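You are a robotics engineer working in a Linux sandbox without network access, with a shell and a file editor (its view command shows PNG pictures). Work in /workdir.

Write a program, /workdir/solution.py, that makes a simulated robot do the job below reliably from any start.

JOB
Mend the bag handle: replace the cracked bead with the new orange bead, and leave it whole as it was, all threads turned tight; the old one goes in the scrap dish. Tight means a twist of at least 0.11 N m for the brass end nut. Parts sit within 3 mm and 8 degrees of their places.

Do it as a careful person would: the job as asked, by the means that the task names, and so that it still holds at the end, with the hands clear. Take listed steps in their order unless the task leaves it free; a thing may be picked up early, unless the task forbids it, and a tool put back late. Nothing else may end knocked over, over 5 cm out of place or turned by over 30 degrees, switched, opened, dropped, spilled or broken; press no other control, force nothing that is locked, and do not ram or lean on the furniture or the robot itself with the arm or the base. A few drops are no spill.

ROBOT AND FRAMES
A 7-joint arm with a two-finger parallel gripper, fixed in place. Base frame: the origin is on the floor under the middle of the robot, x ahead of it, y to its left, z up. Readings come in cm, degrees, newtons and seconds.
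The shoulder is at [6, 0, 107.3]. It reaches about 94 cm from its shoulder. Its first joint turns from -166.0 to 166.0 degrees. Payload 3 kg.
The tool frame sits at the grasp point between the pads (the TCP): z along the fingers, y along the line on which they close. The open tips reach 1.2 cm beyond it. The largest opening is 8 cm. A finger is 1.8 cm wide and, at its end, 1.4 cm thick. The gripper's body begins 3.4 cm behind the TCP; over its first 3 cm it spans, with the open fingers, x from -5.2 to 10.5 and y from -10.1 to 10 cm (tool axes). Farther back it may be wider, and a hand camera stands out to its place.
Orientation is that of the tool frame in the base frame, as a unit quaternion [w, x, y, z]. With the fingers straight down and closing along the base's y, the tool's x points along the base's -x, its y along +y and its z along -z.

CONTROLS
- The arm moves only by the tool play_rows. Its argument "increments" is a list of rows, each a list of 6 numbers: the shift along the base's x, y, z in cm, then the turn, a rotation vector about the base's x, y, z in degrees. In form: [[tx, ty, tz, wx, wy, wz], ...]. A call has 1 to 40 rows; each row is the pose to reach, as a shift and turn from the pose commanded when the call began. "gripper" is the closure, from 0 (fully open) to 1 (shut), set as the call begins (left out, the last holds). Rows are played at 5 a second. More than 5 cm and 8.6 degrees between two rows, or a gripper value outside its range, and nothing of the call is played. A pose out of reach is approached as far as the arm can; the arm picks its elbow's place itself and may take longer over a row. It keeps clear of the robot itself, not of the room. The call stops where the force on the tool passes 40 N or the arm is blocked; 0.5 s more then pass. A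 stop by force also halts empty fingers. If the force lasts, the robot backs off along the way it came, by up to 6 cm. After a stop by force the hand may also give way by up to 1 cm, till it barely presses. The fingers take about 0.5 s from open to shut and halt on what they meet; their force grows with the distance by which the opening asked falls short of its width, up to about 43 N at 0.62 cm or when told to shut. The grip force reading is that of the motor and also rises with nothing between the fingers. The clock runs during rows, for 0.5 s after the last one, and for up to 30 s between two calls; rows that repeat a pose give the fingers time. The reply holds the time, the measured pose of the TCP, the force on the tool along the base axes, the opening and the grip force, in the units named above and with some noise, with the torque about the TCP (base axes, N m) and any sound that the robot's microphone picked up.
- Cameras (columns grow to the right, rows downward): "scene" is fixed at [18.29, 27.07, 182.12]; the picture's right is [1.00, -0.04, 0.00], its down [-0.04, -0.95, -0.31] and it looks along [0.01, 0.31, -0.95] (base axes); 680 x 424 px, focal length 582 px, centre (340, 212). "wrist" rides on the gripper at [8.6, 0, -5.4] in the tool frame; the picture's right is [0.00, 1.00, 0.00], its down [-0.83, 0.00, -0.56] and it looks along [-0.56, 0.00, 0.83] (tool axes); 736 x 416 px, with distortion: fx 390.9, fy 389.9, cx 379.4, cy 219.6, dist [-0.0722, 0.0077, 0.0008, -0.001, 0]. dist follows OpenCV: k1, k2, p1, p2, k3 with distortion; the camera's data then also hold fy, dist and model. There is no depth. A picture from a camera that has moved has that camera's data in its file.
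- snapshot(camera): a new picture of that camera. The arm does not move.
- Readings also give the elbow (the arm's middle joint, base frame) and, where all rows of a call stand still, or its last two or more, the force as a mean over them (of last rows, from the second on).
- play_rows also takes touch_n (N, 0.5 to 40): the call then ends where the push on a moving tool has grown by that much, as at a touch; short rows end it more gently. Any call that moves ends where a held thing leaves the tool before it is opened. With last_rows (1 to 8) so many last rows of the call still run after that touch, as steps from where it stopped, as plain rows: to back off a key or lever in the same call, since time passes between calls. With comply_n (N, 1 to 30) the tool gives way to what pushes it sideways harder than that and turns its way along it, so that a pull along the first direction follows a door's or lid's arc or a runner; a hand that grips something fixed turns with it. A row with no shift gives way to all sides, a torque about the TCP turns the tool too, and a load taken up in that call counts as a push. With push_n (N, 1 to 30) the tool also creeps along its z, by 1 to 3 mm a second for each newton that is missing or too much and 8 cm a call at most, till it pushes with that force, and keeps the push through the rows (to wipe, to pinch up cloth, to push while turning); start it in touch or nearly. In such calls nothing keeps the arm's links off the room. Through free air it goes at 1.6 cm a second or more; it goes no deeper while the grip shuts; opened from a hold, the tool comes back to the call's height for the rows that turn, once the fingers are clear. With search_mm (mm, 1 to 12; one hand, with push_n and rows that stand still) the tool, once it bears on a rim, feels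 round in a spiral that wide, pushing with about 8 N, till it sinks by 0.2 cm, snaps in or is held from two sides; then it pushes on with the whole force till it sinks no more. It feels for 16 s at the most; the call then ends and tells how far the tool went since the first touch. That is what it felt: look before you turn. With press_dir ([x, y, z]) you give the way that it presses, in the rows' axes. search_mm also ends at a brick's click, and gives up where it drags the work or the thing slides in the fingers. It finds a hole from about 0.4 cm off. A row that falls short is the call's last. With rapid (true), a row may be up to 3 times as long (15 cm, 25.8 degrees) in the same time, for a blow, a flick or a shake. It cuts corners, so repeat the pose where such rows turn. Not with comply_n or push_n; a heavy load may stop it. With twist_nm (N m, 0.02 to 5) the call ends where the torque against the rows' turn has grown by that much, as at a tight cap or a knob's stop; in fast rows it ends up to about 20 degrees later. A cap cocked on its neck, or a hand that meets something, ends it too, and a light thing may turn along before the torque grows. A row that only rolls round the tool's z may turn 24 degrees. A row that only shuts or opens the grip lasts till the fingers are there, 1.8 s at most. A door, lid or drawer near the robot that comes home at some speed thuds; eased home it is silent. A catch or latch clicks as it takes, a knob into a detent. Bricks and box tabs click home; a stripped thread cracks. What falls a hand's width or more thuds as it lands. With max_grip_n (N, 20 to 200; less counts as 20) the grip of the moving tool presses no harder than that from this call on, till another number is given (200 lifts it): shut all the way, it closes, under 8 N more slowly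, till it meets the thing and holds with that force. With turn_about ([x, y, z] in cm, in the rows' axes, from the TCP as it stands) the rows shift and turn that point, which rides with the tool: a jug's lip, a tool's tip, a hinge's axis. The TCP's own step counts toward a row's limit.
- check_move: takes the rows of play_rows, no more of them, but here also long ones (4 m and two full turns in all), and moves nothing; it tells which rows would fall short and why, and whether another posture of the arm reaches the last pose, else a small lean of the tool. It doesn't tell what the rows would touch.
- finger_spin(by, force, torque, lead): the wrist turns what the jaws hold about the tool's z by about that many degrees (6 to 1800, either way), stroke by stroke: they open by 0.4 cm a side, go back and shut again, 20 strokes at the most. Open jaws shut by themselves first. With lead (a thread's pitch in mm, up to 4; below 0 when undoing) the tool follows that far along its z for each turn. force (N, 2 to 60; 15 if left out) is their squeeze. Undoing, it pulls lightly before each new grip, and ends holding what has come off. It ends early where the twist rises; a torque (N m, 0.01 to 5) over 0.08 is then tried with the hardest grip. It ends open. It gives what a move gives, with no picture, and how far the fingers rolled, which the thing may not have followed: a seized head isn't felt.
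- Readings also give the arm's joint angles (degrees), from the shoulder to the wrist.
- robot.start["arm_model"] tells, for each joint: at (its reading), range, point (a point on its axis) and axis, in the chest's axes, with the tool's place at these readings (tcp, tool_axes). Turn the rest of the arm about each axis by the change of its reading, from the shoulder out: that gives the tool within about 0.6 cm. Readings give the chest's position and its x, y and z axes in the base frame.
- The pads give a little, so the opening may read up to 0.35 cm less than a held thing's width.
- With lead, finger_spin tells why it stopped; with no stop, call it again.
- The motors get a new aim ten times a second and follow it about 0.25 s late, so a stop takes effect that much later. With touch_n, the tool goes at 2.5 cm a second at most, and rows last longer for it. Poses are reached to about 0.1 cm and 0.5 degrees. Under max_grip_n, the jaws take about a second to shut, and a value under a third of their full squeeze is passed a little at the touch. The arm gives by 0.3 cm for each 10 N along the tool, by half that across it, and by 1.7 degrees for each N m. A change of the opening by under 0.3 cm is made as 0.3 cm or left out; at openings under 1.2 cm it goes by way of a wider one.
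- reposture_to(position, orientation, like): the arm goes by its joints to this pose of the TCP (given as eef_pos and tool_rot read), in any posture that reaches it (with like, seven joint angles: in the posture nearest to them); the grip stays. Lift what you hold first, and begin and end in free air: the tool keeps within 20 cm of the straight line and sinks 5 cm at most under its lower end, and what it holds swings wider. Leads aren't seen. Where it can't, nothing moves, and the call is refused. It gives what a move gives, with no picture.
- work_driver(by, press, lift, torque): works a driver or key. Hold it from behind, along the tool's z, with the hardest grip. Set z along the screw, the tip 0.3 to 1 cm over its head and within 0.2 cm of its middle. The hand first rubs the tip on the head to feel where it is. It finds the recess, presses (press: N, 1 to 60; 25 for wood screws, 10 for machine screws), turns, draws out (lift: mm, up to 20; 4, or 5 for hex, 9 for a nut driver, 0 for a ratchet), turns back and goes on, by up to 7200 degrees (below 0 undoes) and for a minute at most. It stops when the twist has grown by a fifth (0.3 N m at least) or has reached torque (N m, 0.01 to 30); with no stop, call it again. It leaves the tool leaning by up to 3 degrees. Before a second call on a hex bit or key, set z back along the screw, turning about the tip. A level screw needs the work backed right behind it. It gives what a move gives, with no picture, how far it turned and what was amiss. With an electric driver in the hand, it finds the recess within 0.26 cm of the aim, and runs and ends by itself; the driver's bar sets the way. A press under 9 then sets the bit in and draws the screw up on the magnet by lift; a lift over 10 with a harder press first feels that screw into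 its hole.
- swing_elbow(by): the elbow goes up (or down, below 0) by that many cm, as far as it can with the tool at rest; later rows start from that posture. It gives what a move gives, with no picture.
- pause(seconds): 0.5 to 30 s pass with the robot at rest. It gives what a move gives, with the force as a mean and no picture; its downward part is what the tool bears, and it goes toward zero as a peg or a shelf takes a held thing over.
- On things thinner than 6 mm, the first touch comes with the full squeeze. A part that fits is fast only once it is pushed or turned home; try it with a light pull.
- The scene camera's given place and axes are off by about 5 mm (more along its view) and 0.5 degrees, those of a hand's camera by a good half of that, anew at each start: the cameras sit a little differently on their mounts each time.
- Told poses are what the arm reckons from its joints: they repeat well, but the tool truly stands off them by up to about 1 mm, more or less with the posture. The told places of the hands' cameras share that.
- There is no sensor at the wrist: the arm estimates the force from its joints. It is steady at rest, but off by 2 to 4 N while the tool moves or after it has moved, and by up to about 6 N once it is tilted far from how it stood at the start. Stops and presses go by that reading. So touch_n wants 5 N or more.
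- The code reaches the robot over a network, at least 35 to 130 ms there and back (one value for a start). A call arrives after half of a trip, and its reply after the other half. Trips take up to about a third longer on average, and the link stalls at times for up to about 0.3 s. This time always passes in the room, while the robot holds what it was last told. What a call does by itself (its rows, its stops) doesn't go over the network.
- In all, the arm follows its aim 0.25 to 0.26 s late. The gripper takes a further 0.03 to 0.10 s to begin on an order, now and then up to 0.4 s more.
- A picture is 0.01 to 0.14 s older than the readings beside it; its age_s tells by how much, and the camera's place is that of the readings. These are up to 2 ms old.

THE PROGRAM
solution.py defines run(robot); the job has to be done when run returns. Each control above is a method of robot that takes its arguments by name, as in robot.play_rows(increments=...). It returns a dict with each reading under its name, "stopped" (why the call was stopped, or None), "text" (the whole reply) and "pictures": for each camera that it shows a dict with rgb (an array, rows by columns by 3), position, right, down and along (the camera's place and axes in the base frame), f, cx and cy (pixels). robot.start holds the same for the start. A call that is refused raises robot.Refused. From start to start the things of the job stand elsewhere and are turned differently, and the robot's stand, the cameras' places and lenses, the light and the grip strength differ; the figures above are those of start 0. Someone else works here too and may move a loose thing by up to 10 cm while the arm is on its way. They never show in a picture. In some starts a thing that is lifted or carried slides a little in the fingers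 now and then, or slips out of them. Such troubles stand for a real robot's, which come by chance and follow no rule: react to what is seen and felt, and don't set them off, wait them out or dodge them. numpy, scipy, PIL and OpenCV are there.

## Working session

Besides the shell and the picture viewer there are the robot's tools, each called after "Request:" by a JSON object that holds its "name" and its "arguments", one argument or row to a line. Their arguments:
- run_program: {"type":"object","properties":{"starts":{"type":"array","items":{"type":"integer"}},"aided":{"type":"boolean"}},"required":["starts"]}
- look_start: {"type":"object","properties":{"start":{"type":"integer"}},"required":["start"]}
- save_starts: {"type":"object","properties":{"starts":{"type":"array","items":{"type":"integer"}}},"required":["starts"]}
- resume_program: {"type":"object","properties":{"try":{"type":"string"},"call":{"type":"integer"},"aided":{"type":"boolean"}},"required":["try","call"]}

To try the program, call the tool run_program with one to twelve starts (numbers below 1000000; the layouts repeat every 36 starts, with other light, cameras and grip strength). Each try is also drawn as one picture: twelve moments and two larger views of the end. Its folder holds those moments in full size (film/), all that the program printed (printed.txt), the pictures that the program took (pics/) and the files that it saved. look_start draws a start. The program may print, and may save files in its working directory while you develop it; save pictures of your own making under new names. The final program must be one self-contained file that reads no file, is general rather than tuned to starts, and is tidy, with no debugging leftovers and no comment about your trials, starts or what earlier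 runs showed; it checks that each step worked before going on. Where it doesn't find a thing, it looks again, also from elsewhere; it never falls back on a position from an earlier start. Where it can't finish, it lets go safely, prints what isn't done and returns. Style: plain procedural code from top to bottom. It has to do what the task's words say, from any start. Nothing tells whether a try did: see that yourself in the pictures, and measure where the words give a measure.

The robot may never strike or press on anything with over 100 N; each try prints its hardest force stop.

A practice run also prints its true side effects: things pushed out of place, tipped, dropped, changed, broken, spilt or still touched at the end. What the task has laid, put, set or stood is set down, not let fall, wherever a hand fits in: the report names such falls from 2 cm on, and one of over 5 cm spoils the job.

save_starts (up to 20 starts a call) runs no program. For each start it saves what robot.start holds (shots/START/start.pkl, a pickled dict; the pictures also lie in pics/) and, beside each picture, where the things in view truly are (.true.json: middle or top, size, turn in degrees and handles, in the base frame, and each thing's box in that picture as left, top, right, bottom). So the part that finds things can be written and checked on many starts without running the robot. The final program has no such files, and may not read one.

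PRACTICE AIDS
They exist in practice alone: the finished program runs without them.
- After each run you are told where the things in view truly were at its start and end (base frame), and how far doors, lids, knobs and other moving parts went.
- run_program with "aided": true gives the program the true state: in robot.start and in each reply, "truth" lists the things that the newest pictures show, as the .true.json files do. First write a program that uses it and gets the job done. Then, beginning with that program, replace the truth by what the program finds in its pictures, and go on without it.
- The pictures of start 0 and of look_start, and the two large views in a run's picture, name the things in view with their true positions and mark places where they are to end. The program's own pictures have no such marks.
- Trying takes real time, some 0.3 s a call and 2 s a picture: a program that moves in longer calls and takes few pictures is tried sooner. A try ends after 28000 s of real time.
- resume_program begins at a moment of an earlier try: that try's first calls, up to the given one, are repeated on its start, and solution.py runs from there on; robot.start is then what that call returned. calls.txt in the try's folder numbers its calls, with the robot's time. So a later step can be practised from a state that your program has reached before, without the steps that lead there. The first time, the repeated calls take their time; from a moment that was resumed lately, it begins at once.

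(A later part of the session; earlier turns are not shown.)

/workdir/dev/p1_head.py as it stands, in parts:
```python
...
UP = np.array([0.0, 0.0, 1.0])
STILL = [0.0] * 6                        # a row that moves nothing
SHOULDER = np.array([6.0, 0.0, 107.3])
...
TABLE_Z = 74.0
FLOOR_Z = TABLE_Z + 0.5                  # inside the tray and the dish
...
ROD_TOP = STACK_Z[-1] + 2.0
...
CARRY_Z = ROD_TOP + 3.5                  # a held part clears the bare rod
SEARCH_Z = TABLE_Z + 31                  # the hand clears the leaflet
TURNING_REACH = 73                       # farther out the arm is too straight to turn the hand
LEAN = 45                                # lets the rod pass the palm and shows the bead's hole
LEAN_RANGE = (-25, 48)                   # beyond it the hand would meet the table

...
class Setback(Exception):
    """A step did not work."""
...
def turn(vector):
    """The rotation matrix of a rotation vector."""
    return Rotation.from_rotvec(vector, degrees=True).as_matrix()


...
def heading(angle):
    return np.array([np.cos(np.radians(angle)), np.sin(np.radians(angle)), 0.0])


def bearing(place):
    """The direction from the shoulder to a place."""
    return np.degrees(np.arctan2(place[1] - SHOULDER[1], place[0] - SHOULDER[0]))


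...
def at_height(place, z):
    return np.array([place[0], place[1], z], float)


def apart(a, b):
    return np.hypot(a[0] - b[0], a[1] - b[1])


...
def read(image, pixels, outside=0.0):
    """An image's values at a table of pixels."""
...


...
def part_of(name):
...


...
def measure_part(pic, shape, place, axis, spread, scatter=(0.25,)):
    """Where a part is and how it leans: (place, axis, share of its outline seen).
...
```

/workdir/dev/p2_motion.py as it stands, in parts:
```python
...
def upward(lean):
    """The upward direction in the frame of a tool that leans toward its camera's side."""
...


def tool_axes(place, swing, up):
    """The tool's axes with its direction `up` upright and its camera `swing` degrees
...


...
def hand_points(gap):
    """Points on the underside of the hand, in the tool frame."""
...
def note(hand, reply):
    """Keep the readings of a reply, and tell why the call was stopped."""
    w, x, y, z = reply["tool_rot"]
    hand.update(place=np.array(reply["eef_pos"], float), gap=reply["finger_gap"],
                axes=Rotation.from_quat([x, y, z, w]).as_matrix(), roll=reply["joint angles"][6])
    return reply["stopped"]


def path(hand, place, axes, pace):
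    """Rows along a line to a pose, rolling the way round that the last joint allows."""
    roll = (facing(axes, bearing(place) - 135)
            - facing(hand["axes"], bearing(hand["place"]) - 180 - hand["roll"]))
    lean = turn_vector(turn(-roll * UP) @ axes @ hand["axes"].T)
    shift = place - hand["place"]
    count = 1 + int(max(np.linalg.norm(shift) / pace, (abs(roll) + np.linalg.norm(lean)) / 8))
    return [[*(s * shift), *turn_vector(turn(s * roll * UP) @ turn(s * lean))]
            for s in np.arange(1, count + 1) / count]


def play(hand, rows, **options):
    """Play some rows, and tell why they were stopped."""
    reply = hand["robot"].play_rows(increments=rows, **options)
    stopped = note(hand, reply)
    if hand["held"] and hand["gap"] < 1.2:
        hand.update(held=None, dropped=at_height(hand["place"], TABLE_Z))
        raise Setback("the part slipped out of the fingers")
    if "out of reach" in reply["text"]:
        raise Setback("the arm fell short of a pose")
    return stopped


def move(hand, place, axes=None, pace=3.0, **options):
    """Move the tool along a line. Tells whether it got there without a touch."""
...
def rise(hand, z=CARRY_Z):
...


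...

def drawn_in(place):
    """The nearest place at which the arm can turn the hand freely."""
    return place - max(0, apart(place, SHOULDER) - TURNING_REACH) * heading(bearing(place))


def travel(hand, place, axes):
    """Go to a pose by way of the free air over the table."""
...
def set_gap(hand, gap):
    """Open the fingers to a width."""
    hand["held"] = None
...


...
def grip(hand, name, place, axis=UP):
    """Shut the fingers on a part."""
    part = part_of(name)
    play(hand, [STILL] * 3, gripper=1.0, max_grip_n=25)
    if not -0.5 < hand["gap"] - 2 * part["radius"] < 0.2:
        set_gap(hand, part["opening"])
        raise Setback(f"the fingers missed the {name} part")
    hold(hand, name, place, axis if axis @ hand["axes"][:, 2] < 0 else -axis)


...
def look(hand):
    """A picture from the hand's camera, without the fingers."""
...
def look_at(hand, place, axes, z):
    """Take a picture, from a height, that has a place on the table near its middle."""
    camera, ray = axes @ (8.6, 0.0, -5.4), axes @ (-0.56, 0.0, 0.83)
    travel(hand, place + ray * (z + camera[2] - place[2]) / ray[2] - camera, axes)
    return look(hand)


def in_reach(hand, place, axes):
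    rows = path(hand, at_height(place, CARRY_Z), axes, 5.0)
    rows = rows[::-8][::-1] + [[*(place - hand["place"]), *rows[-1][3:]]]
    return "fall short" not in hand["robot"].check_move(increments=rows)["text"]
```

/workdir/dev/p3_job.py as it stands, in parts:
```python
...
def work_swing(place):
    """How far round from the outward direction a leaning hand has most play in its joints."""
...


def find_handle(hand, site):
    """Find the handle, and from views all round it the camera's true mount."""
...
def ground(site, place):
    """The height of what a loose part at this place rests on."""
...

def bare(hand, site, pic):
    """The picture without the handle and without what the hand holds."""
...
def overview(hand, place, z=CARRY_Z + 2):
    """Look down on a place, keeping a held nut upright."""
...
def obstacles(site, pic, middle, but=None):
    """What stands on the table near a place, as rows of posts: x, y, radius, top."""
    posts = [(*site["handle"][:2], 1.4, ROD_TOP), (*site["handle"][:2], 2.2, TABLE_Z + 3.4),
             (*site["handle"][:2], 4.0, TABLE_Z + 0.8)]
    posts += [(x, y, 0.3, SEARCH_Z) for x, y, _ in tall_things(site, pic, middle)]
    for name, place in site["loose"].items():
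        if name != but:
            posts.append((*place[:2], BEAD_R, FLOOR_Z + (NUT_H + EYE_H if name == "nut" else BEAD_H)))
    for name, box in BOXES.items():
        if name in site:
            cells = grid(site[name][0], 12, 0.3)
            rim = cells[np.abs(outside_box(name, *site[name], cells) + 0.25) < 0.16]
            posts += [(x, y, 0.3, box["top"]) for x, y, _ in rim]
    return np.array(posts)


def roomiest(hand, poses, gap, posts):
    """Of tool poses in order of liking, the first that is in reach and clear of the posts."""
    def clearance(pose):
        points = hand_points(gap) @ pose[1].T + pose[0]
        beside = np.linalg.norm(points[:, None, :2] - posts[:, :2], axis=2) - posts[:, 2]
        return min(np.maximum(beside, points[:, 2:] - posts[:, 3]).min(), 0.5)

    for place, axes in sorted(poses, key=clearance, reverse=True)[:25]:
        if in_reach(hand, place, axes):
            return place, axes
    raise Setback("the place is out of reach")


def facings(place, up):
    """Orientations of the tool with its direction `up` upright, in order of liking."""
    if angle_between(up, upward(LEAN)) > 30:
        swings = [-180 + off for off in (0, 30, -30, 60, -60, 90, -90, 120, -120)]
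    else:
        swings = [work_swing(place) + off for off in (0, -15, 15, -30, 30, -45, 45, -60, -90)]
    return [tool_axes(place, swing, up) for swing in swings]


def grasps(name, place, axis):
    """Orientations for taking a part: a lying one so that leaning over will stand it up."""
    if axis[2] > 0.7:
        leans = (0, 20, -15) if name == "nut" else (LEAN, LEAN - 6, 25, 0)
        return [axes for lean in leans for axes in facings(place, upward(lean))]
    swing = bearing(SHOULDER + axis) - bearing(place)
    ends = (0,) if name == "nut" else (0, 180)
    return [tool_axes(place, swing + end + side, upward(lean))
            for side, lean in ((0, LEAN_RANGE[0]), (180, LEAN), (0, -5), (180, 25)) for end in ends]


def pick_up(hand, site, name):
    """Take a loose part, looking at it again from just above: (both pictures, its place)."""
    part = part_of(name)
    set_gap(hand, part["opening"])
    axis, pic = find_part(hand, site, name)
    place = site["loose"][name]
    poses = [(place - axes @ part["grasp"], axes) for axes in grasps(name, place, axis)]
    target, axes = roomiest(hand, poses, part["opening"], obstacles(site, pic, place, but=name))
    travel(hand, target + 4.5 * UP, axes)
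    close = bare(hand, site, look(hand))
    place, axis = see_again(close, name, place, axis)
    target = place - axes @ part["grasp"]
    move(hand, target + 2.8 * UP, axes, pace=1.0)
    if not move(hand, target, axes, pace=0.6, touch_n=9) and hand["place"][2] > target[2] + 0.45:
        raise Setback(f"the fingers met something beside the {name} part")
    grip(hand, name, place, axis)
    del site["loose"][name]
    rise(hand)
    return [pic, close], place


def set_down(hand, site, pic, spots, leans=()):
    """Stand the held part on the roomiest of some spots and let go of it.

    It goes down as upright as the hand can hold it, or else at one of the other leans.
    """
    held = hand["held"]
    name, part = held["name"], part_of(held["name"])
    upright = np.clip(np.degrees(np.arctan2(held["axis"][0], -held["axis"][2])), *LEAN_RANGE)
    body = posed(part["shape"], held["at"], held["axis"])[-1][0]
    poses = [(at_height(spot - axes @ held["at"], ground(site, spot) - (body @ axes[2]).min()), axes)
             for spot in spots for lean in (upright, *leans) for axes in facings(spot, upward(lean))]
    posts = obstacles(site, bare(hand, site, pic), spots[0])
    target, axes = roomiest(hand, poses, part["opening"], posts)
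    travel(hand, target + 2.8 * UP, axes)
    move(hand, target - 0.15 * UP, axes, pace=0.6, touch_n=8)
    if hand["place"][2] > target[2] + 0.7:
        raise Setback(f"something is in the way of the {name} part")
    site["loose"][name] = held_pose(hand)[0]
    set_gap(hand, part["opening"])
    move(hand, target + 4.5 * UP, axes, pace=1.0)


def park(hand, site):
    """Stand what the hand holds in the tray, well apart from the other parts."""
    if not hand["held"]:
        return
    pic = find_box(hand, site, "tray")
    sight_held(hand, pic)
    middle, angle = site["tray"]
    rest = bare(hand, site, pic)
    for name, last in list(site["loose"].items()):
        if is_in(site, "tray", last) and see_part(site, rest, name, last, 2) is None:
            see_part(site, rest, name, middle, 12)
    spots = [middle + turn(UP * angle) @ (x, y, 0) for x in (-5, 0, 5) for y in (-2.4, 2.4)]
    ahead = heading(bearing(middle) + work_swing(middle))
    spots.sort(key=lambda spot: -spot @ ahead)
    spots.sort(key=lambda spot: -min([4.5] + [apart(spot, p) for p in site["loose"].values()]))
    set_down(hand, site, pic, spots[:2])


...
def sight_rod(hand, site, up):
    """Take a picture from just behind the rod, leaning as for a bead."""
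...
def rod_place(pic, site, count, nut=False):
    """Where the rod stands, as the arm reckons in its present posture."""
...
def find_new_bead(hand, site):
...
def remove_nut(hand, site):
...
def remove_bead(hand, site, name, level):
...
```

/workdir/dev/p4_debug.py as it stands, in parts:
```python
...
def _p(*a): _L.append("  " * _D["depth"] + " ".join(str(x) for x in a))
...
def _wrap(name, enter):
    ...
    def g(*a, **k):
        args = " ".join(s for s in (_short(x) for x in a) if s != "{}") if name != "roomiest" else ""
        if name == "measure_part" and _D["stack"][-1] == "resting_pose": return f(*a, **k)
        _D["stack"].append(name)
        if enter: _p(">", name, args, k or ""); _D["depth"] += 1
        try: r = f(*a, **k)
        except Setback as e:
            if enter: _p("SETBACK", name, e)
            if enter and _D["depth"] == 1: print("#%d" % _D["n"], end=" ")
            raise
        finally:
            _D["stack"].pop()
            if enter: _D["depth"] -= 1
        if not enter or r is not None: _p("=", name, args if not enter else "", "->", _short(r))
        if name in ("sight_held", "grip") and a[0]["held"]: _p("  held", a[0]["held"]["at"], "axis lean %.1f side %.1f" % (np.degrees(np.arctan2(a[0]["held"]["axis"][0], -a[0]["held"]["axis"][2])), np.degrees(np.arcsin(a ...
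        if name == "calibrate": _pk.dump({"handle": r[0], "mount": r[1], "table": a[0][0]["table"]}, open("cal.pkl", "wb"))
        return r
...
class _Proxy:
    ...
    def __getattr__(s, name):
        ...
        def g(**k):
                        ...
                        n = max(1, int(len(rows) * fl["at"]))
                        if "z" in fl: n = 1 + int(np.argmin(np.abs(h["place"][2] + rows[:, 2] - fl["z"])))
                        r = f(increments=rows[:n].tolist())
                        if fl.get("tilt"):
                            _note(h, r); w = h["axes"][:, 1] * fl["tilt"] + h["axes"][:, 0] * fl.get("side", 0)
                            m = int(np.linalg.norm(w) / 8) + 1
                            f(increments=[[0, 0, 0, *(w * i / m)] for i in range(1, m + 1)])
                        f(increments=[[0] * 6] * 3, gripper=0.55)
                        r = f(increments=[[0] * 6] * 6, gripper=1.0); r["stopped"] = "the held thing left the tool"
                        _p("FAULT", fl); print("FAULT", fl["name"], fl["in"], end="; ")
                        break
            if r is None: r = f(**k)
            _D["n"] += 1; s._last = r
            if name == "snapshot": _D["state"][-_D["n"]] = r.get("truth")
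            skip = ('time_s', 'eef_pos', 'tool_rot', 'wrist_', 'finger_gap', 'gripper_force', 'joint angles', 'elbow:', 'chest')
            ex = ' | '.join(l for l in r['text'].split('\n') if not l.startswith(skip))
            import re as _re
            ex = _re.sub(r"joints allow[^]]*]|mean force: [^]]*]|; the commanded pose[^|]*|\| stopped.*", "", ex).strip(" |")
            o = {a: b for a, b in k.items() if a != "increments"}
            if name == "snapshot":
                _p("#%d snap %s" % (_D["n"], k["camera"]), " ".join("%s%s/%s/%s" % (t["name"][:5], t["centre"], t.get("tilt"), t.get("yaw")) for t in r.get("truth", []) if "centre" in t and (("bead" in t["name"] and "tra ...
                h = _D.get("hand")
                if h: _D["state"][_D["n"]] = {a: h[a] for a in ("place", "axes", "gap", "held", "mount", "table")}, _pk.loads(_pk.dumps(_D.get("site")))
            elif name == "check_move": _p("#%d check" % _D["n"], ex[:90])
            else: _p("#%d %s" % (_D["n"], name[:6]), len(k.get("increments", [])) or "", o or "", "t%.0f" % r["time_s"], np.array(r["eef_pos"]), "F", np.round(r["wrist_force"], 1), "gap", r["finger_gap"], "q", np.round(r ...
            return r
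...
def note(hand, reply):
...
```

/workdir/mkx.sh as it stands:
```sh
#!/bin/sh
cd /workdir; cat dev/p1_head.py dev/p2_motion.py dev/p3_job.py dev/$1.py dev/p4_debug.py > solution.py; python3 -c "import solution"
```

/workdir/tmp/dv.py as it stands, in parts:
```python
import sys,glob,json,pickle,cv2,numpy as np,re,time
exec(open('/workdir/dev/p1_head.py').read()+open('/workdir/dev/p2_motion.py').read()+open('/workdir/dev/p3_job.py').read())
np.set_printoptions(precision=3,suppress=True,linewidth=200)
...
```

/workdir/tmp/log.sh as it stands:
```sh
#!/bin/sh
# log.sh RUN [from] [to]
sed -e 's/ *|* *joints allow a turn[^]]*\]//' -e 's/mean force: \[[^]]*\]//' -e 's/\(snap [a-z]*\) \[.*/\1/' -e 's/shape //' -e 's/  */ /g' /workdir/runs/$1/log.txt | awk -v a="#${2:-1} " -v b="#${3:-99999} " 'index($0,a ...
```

```bash
cd /workdir && cat > tmp/lg.sh <<'E'
#!/bin/sh
# lg.sh RUN from to NAME : compact log keeping only the truth of NAME
W=${W:-210} /workdir/tmp/log.sh $1 $2 $3 | python3 -c "
import sys,re
keep='$4'
for l in sys.stdin:
    if re.search('spot_box|tone_at|every row|find_box|spot_parts|find_part|see_again|= grip|pick_up ->',l): continue
    l=re.sub(r'(orang|green|cream|crack|brass)\[[^ ]* ?',lambda m:m.group(0) if m.group(1) in keep else '',l)
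    l=re.sub(r'= measure_part.*->','= meas',l); l=re.sub(r' t\d+ ',' ',l).replace('play_r ','').replace(\"'\",'')
    print(l.rstrip())
"
E
chmod +x tmp/lg.sh; tmp/lg.sh 028_start15 36 46 brass; echo ...; tmp/lg.sh 028_start15 138 222 green | grep -v "^ *#[0-9]* [0-9]* \[" 
```

```text
 #36 4 [45.41 60.01 92.63] F [-0.2 0.9 0. ] gap 1.85 q [ 34 42 29 84 -22 59 -188]
 #37 swing_ {by: 20} [45.43 60.03 92.63] F [-0.9 -1.1 -1.1] gap 1.85 q [ 42 40 19 84 -14 57 -192] out of reach, approached as far as the arm can: row 1
 > park
 #38 14 [37.32 55.6 93.45] F [-1.1 -1.9 2.3] gap 0.0 q [ 46 25 16 107 -9 49 -150] STOP stopped in row 6: the held thing left the tool heard: thud
 SETBACK park the part slipped out of the fingers
 SETBACK remove_nut the part slipped out of the fingers
> remove_nut
 > nut_on_rod
 #39 18 [43.57 58.11 93.59] F [-1.8 -1.1 1.3] gap 0.0 q [ 63 33 -7 91 5 56 -18]
 #40 4 [44.26 58.38 93.58] F [0.1 0.1 2.5] gap 0.0 q [64 34 -9 90 6 56 -3]
 #41 snap wrist brass[30.5,59.4,74.8]/106/130.0
 = measure_stack [45.35 60.07 74.01] 5 True -> [[45.41 60.14 74.01], 0.81]
 > pick_up nut
 #42 2 {gripper: 0.6375} [44.26 58.38 93.58] F [0.1 0.1 2.5] gap 2.89 q [64 34 -9 90 6 56 -3]
 #43 18 [32.46 55.07 94.46] F [ 1.1 0.1 -0.2] gap 2.89 q [ 77 21 -5 112 -42 56 -62]
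 #44 6 [29.29 54.1 94.48] F [-0.2 0.3 0.3] gap 2.89 q [ 79 13 -6 126 -70 41 -60]
 #45 snap wrist brass[30.5,59.4,74.8]/106/130.0
 = resting_pose nut [30.32 59.4 75.5 ] -> [[29.58 58.89 75.04], [0.88 0.45 0.15], 0.61]
 #46 4 [21.86 56.27 94.64] F [-1.2 1.6 3.6] gap 2.89 q [ 82 13 -1 127 -71 42 -60]
...
 #139 snap wrist green[17.7,55.0,75.6]/0/51.0
 = meas [[45.29 60.11 89.1 ], [-0.04 -0.03 1. ], 0.25]
 = measure_stack [45.35 60.07 74.01] 3 False -> [[45.32 59.97 74.01], 0.52]
 = bead_on_rod -> [45.32 59.97 82.7 ]
> add_bead green 3
 > park
 > pick_up green
 #140 2 {gripper: 0.575} [41.92 59.64 92.57] F [-0.6 -0.6 1.7] gap 3.37 q [ 61 30 3 105 -70 40 -69]
 #142 snap wrist green[17.7,55.0,75.6]/0/51.0
 = resting_pose green [17.73 54.91 75.5 ] -> [[17.64 55.01 75.6 ], [ 0. -0. 1.], 0.55]
 = roomiest -> [[17.44 54.79 76.2 ], R(-132,0.0)]
 #146 13 {touch_n: 12} [17.44 54.86 80.66] F [-0.3 -1.8 2.6] gap 3.37 q [ 74 28 4 124 -4 28 33]
 #147 snap wrist green[17.7,55.0,75.6]/0/51.0
 = meas [[17.65 55.17 75.6 ], [-0. -0. 1.], 0.65]
 #149 6 {touch_n: 9} [17.46 54.96 76.26] F [-2.7 -0.5 2.8] gap 3.37 q [ 74 34 4 122 -5 24 33]
 #150 3 {gripper: 1.0, max_grip_n: 25} [17.46 54.96 76.26] F [-2.7 -0.6 2.8] gap 2.44 q [ 74 34 4 122 -5 24 33]
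 held [-0.28 -0. 0.65] axis lean 0.3 side -0.1
 SETBACK add_bead the green part needs a new grip
> add_bead green 3
 > park
 #153 snap wrist green[25.7,49.2,93.9]/0/160.0
 > sight_held
 = meas [[25.67 49.15 94.13], [ 0.01 -0. 1. ], 0.70]
 held [-0.16 0.03 0.47] axis lean 0.8 side 0.1
 = resting_pose nut [22.12 54.44 75.5 ] -> [[22.11 54.48 75.2 ], [0. 0. 1.], 0.81]
 = resting_pose cream [17.65 50.26 75.5 ] -> [[17.56 50.27 75.6 ], [-0. 0. 1.], 0.83]
 > set_down [[17.33 54.91 74. ], [12.33 54.91 74. ]]
 = roomiest -> [[17.25 54.77 76.07], R(-132,0.8)]
 #156 15 {touch_n: 12} [17.26 54.76 78.89] F [ 0.7 -2.5 0.1] gap 2.33 q [ 74 30 4 124 -4 27 33]
 #157 6 {touch_n: 8} [17.27 54.8 76.24] F [-0.4 -0.8 1.1] gap 2.29 q [ 74 34 4 122 -5 24 33] STOP stopped in row 6: the force on the tool changed by as much as was asked
 #158 2 {gripper: 0.575} [17.27 54.79 76.24] F [-0.2 -0.7 0. ] gap 3.4 q [ 74 34 4 122 -5 24 33]
 > pick_up green
 #160 2 {gripper: 0.575} [17.27 54.77 80.57] F [-0.3 -2.1 -0.6] gap 3.4 q [ 73 28 5 124 -4 29 33]
 #164 snap wrist green[17.3,54.9,75.6]/0/70.0
 = resting_pose green [17.35 54.93 75.5 ] -> [[17.27 54.9 75.6 ], [ 0. -0. 1.], 0.59]
 = roomiest -> [[17.08 54.67 76.2 ], R(-132,0.0)]
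 #168 13 {touch_n: 12} [17.07 54.66 80.77] F [-1.5 -0.2 2.1] gap 3.4 q [ 73 27 5 125 -6 28 34]
 #169 snap wrist green[17.3,54.9,75.6]/0/70.0
 = meas [[17.31 55.07 75.6 ], [0. 0. 1.], 0.67]
 #171 6 {touch_n: 9} [17.05 54.8 76.2 ] F [-2. -2.1 2.7] gap 3.4 q [ 73 34 5 123 -6 23 35]
 #172 3 {gripper: 1.0, max_grip_n: 25} [17.05 54.81 76.2 ] F [-2. -2.1 2.7] gap 2.29 q [ 73 34 5 123 -6 23 35]
 held [-0.37 -0.02 0.6 ] axis lean 0.0 side 0.3
 SETBACK add_bead the green part needs a new grip
> add_bead green 3
 > park
 #175 snap wrist green[25.4,49.3,94.0]/0/180.0
 > sight_held
 = meas [[25.33 49.29 94.2 ], [ 0. -0.02 1. ], 0.67]
 held [-0.31 0. 0.44] axis lean 0.3 side 0.5
 = resting_pose nut [22.11 54.48 75.5 ] -> [[22.08 54.43 75.2 ], [-0. -0. 1.], 0.83]
 = resting_pose cream [17.56 50.27 75.5 ] -> [[17.53 50.18 75.6 ], [-0. 0. 1.], 0.85]
 > set_down [[22.35 49.93 74. ], [17.35 54.73 74. ]]
 = roomiest -> [[22.14 50.16 76.05], R(132,0.3)]
 #179 15 {touch_n: 12} [22.19 50.12 78.8 ] F [-1.8 -1.5 1.7] gap 2.29 q [ 88 28 -14 130 16 23 109]
 #180 6 {touch_n: 8} [22.13 50.16 76.19] F [ 0.1 -1.7 0.8] gap 2.29 q [ 89 32 -14 129 22 21 104] STOP stopped in row 6: the force on the tool changed by as much as was asked
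 #181 2 {gripper: 0.575} [22.13 50.16 76.19] F [ 0.1 -1.5 -0.1] gap 3.37 q [ 89 32 -14 129 22 21 104]
 > pick_up green
 #183 2 {gripper: 0.575} [22.13 50.14 80.52] F [-1.6 -2.3 -0.8] gap 3.37 q [ 91 26 -17 131 18 25 107]
 #187 snap wrist green[22.3,50.0,75.6]/0/-26.0
 = resting_pose green [22.34 49.94 75.5 ] -> [[22.24 50.05 75.6 ], [ 0. -0. 1.], 0.63]
 #188 check would fall short: row 4, 5 (row 4: joint 7 at its end (1 is at the shoulder); short by 0.2
 = roomiest -> [[22.25 50.06 76.27], R(52,25.0)]
 #191 13 {touch_n: 12} [22.16 50.05 80.82] F [ 0.3 -1.3 2.1] gap 3.37 q [105 32 -40 135 -69 -12 -88]
 #192 snap wrist green[22.3,50.0,75.6]/0/-26.0
 = meas [[22.21 49.96 75.6 ], [0. 0. 1.], 0.53]
 #194 6 {touch_n: 9} [22.24 49.9 76.29] F [-0.8 -1.4 2.1] gap 3.37 q [112 45 -47 133 -60 -23 -89]
 #195 3 {gripper: 1.0, max_grip_n: 25} [22.24 49.9 76.29] F [-0.9 -1.5 2.1] gap 2.37 q [112 45 -47 133 -60 -23 -89]
 held [-0.27 -0.06 0.64] axis lean 24.9 side -0.3
 SETBACK add_bead the green part needs a new grip
> add_bead green 3
 > park
 #198 snap wrist green[10.5,48.9,94.0]/20/-51.0
 > sight_held
 = meas [[10.43 48.86 94.14], [-0.31 -0.15 0.94], 0.72]
 held [-0.19 -0.06 0.55] axis lean 24.6 side -0.5
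 = resting_pose nut [22.08 54.43 75.5 ] -> [[22.51 54.62 75.2 ], [ 0. -0. 1.], 0.77]
 = resting_pose cream [17.73 50.18 75.5 ] -> [[17.65 50.25 75.6 ], [0. 0. 1.], 0.87]
 > set_down [[17.54 54.94 74. ], [12.54 54.94 74. ]]
 = roomiest -> [[12.55 54.85 76.19], R(48,24.6)]
 #201 15 {touch_n: 12} [12.48 54.87 79.01] F [-0.3 -1.3 3.1] gap 2.29 q [ 94 30 -15 128 -72 6 -76]
 #202 6 {touch_n: 8} [12.52 54.83 76.32] F [-1.5 -1.6 9.4] gap 2.29 q [ 98 35 -20 125 -77 3 -69]
 #203 2 {gripper: 0.575} [12.51 54.83 76.32] F [-1.5 -1.2 2.2] gap 3.37 q [ 98 35 -20 125 -77 3 -68]
 > pick_up green
 #205 2 {gripper: 0.575} [12.61 54.86 80.31] F [-0.6 -0.3 -0.3] gap 3.37 q [ 92 28 -13 130 -68 8 -80]
 #208 snap wrist green[12.6,54.9,75.6]/0/-19.0
 = resting_pose green [12.71 54.91 75.5 ] -> [[12.51 54.98 75.6 ], [ 0. -0. 1.], 0.63]
 = roomiest -> [[12.33 54.86 76.24], R(33,45.0)]
 #211 13 {touch_n: 12} [12.3 54.84 80.78] F [-1.5 -1. 1.9] gap 3.37 q [ 92 27 -4 128 -96 34 -36]
 #212 snap wrist green[12.6,54.9,75.6]/0/-19.0
 = meas [[12.44 54.89 75.6 ], [ 0. -0. 1.], 0.58]
 #214 6 {touch_n: 9} [12.26 54.75 76.2 ] F [-0.7 -1.4 3.1] gap 3.37 q [ 94 34 -5 125 -100 34 -30]
 #215 3 {gripper: 1.0, max_grip_n: 25} [12.26 54.75 76.2 ] F [-0.7 -1.4 3.1] gap 2.44 q [ 94 34 -5 125 -100 34 -30]
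 held [-0.26 -0.02 0.59] axis lean 45.0 side -0.0
 > thread 3
 #218 snap wrist green[42.3,59.7,92.0]/0/-45.0
 > sight_held
 = meas [[42.21 59.71 92.13], [-0.03 -0.01 1. ], 0.65]
 held [-0.17 0.01 0.46] axis lean 43.6 side 0.2
 = measure_stack [45.35 60.07 74.01] 3 False -> [[45.3 59.95 74.01], 0.48]
 > lower_over_rod [45.3 59.95 74.01] R(7,43.6) 84.90
 #222 18 {touch_n: 6} [45.12 59.98 86.57] F [-1.2 1. 1.2] gap 2.44 q [ 72 39 -13 100 -63 31 -70]
```

```bash
cd /workdir && python3 - <<'E'
def rep(a,b):
    global s
    assert s.count(a)==1,(s.count(a),a)
    s=s.replace(a,b)
p='/workdir/dev/p1_head.py'; s=open(p).read()
rep('''TURNING_REACH = 73 ''','''NEAR_REACH = 47                          # nearer in a leaning hand crowds the robot's body
TURNING_REACH = 73 ''')
rep('''LEAN_RANGE = (-25, 48) ''','''SQUEEZE = 0.75                           # no more, or empty fingers would pull the rod from its clip
LEAN_RANGE = (-25, 48) ''')
open(p,'w').write(s)

p='/workdir/dev/p2_motion.py'; s=open(p).read()
rep('''                axes=Rotation.from_quat([x, y, z, w]).as_matrix(), roll=reply["joint angles"][6])''',
'''                axes=Rotation.from_quat([x, y, z, w]).as_matrix(), joints=reply["joint angles"])''')
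rep('''- 180 - hand["roll"]))''','''- 180 - hand["joints"][6]))''')
rep('''    if hand["held"] and hand["gap"] < 1.2:
''','''    if hand["held"] and not fills_gap(hand, hand["held"]["name"]):
''')
rep('''def play(hand, rows, **options):''','''def fills_gap(hand, name):
    return 0.2 - SQUEEZE < hand["gap"] - 2 * part_of(name)["radius"] < 0.2


def play(hand, rows, **options):''')
rep('''    play(hand, [STILL] * 3, gripper=1.0, max_grip_n=25)
    if not -0.5 < hand["gap"] - 2 * part["radius"] < 0.2:
''','''    play(hand, [STILL] * 3, gripper=1 - (2 * part["radius"] - SQUEEZE) / 8, max_grip_n=25)
    if not fills_gap(hand, name):
''')
rep('''def drawn_in(place):''','''def unwind(hand):
    """Take an arm that has wound itself up back to its usual posture."""
    robot, joints = hand["robot"], hand["joints"]
    if abs(joints[2]) > 60 or abs(joints[4]) > 135 or joints[5] < 0:
        note(hand, robot.play_rows(increments=path(hand, at_height(hand["place"], SEARCH_Z),
                                                   hand["axes"], 2.0)))
        ahead = bearing(hand["place"])
        home = at_height(SHOULDER + 50 * heading(ahead), SEARCH_Z + 5)
        x, y, z, w = Rotation.from_matrix(tool_axes(home, -180, upward(0))).as_quat()
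        note(hand, robot.reposture_to(position=list(home), orientation=[w, x, y, z],
                                      like=[ahead, 0, 0, 115, 0, 65, 0]))


def drawn_in(place):''')
rep('''    travel(hand, place + ray * (z + camera[2] - place[2]) / ray[2] - camera, axes)
''','''    spot = place + ray * (z + camera[2] - place[2]) / ray[2] - camera
    travel(hand, spot + max(0, NEAR_REACH - apart(spot, SHOULDER)) * heading(bearing(spot)), axes)
''')
rep('''def in_reach(hand, place, axes):
''','''def in_reach(hand, place, axes):
    """Whether the arm gets to a pose without its wrist passing through straight."""
    fingers = axes[:, 2] @ turn(UP * bearing(place))
    if fingers[0] > 0.12 and abs(fingers[1]) < 0.28:
        return False
''')
open(p,'w').write(s)

p='/workdir/dev/p3_job.py'; s=open(p).read()
rep(s[s.index('def roomiest('):s.index('def facings(')],'''def clearance(pose, gap, posts):
    """How far the hand keeps from the posts, up to what is ample."""
    points = hand_points(gap) @ pose[1].T + pose[0]
    beside = np.linalg.norm(points[:, None, :2] - posts[:, :2], axis=2) - posts[:, 2]
    return min(np.maximum(beside, points[:, 2:] - posts[:, 3]).min(), 0.5)


def roomiest(hand, choices, gap, posts):
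    """The tool pose in reach with most room, from the first of some lists that has room at all."""
    rated = [(clearance(pose, gap, posts), rank, pose)
             for rank, poses in enumerate(choices) for pose in poses]
    rated.sort(key=lambda entry: (-min(entry[0], 0.05), entry[1], -entry[0]))
    for _, _, pose in rated[:40]:
        if in_reach(hand, *pose):
            return pose
    raise Setback("the place is out of reach")


''')
rep(s[s.index('def grasps('):s.index('def pick_up(')],'''def grasps(name, place, axis):
    """Lists of tool poses for taking a part; a lying one so that leaning over will stand it up."""
    if axis[2] > 0.7:
        choices = [[axes for lean in leans for axes in facings(place, upward(lean))]
                   for leans in ([(0,), (20, -15)] if name == "nut" else [(LEAN, LEAN - 6), (25, 0)])]
    else:
        swing = bearing(SHOULDER + axis) - bearing(place)
        choices = [[tool_axes(place, swing + end + side, upward(lean))
                    for side, lean in zip((0, 180), leans) for end in (0, 180)[:2 - (name == "nut")]]
                   for leans in [(LEAN_RANGE[0], LEAN), (-5, 25)]]
    return [[(place - axes @ part_of(name)["grasp"], axes) for axes in turns] for turns in choices]


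''')
rep('''    poses = [(place - axes @ part["grasp"], axes) for axes in grasps(name, place, axis)]
    target, axes = roomiest(hand, poses, part["opening"], obstacles(site, pic, place, but=name))
''','''    posts = obstacles(site, pic, place, but=name)
    target, axes = roomiest(hand, grasps(name, place, axis), part["opening"], posts)
''')
rep('''    poses = [(at_height(spot - axes @ held["at"], ground(site, spot) - (body @ axes[2]).min()), axes)
             for spot in spots for lean in (upright, *leans) for axes in facings(spot, upward(lean))]
    posts = obstacles(site, bare(hand, site, pic), spots[0])
    target, axes = roomiest(hand, poses, part["opening"], posts)
''','''    choices = [[(at_height(spot - axes @ held["at"], ground(site, spot) - (body @ axes[2]).min()), axes)
                for spot in spots for axes in facings(spot, upward(lean))]
               for lean in (upright, *leans)]
    posts = obstacles(site, bare(hand, site, pic), spots[0])
    target, axes = roomiest(hand, choices, part["opening"], posts)
''')
rep('''    spots = [middle + turn(UP * angle) @ (x, y, 0) for x in (-5, 0, 5) for y in (-2.4, 2.4)]
    ahead = heading(bearing(middle) + work_swing(middle))
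    spots.sort(key=lambda spot: -spot @ ahead)
    spots.sort(key=lambda spot: -min([4.5] + [apart(spot, p) for p in site["loose"].values()]))
    set_down(hand, site, pic, spots[:2])
''','''    name, posts = hand["held"]["name"], obstacles(site, rest, middle)

    def merit(spot):
        regrips = grasps(name, at_height(spot, FLOOR_Z + part_of(name)["height"] / 2), UP)[0]
        return (min([4.0] + [apart(spot, other) for other in site["loose"].values()]),
                max(clearance(pose, part_of(name)["opening"], posts) for pose in regrips[:3]),
                spot @ heading(bearing(middle) + work_swing(middle)))

    spots = [middle + turn(UP * angle) @ (x, y, 0) for x in (-5, 0, 5) for y in (-2.4, 2.4)]
    set_down(hand, site, pic, sorted(spots, key=merit, reverse=True)[:2])
''')
rep('''            rise(hand)
            step(''','''            unwind(hand)
            rise(hand)
            step(''')
rep("tries=7","tries=10")
rep('''    posts = [(*site["handle"][:2], 1.4, ROD_TOP), (*site["handle"][:2], 2.2, TABLE_Z + 3.4),''','''    posts = [(*site["handle"][:2], 1.7, ROD_TOP), (*site["handle"][:2], 2.2, TABLE_Z + 3.4),''')
rep("(x, y, 0.3, SEARCH_Z)","(x, y, 1.0, SEARCH_Z)")
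open(p,'w').write(s)
p='/workdir/dev/p4_debug.py'; s=open(p).read()
rep('r = f(increments=[[0] * 6] * 6, gripper=1.0)','r = f(increments=[[0] * 6] * 6, gripper=1 - (2 * part_of(fl["name"])["radius"] - SQUEEZE) / 8)')
rep('''"gap", r["finger_gap"], "q"''','''"gap", r["finger_gap"], "%.0fN" % r["gripper_force"], "q"''')
rep('''        if name == "calibrate"''','''        if name == "roomiest": _p("  clearance %.2f" % clearance(r, a[2], a[3]))
        if name == "calibrate"''')
open(p,'w').write(s)
E
cat > dev/e7.py <<'E'


def run(robot):
    hand = {"robot": robot, "held": None, "mount": np.zeros(6), "table": None}
    site = {"loose": {}}
    note(hand, robot.start)
    find_handle(hand, site)
    # wind the arm up, then unwind
    P = np.array([15.44, 51.78, 78.0])
    try:
        travel(hand, P, tool_axes(P, -5, upward(20)))
        rise(hand)
        overview(hand, np.array([12.9, 47.4, 74]))
    except Setback: pass
    unwind(hand)
    find_new_bead(hand, site)
    remove_nut(hand, site)
    remove_bead(hand, site, "cream", 4)
    remove_bead(hand, site, "green", 3)
    # grip the bare rod and pull it till it pops
    pic = sight_rod(hand, site, upward(LEAN))
    rod = rod_place(pic, site, 3)
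    axes = tool_axes(rod, work_swing(rod), upward(LEAN))
    move(hand, at_height(rod, CARRY_Z), axes)
    move(hand, at_height(rod, 87), axes, pace=1)
    play(hand, [STILL] * 5, gripper=1.0)
    for i in range(14):
        r = robot.play_rows(increments=[[0, 0, 0.1, 0, 0, 0]] * 3)
    look(hand)
    note(hand, r)
    move(hand, at_height(hand["place"], 86.5), pace=0.2, touch_n=25)
    set_gap(hand, 4)
    rise(hand)
    look(hand)
E
./mkx.sh e7
```

```text
(no output)
```

Request:
{"name": "run_program", "arguments": {
  "starts": [20],
  "aided": true
}}

```text
start 20: the program ran to its end; ended at 364 s after 110 calls; force stops 0; side effects: none; picture: runs/029_start20/film.png
truly, at the start (base frame, cm): cream bead middle [40.5, 55.0, 78.3], turned 0.0 degrees; green bead middle [40.5, 55.0, 80.5], turned 0.0 degrees; orange bead middle [8.0, 48.5, 75.6], turned 0.0 degrees; green bead middle [40.5, 55.0, 84.9], turned 0.0 degrees; cream bead middle [40.5, 55.0, 87.1], turned 0.0 degrees; handle rod middle [40.5, 55.0, 81.7], turned 0.0 degrees; brass end nut middle [40.5, 55.0, 89.8], turned 0.0 degrees; cracked bead middle [40.5, 55.0, 82.7], turned 0.0 degrees; scrap dish top [7.5, 62.5, 74.5], turned 0.0 degrees
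truly, at the end (base frame, cm): cream bead middle [40.5, 55.0, 78.3], turned 0.0 degrees; green bead middle [40.5, 55.0, 80.5], turned 0.0 degrees; orange bead middle [8.0, 48.5, 75.6], turned 0.0 degrees; green bead middle [17.6, 45.1, 75.6], turned 19.0 degrees; cream bead middle [12.5, 45.2, 75.6], turned 39.0 degrees; handle rod middle [40.5, 55.0, 81.7], turned 0.0 degrees; brass end nut middle [17.5, 49.9, 76.1], turned 159.0 degrees; cracked bead middle [40.5, 55.0, 82.7], turned 0.0 degrees; scrap dish top [7.5, 62.5, 74.5], turned 0.0 degrees; repair slip middle [49.5, 78.0, 74.0], turned 7.0 degrees; bead tray middle [12.5, 47.5, 74.5], turned 0.0 degrees; scrap dish middle [7.5, 62.5, 75.3], turned 0.0 degrees; clutch bag middle [46.4, 90.6, 81.6], turned -12.0 degrees
```

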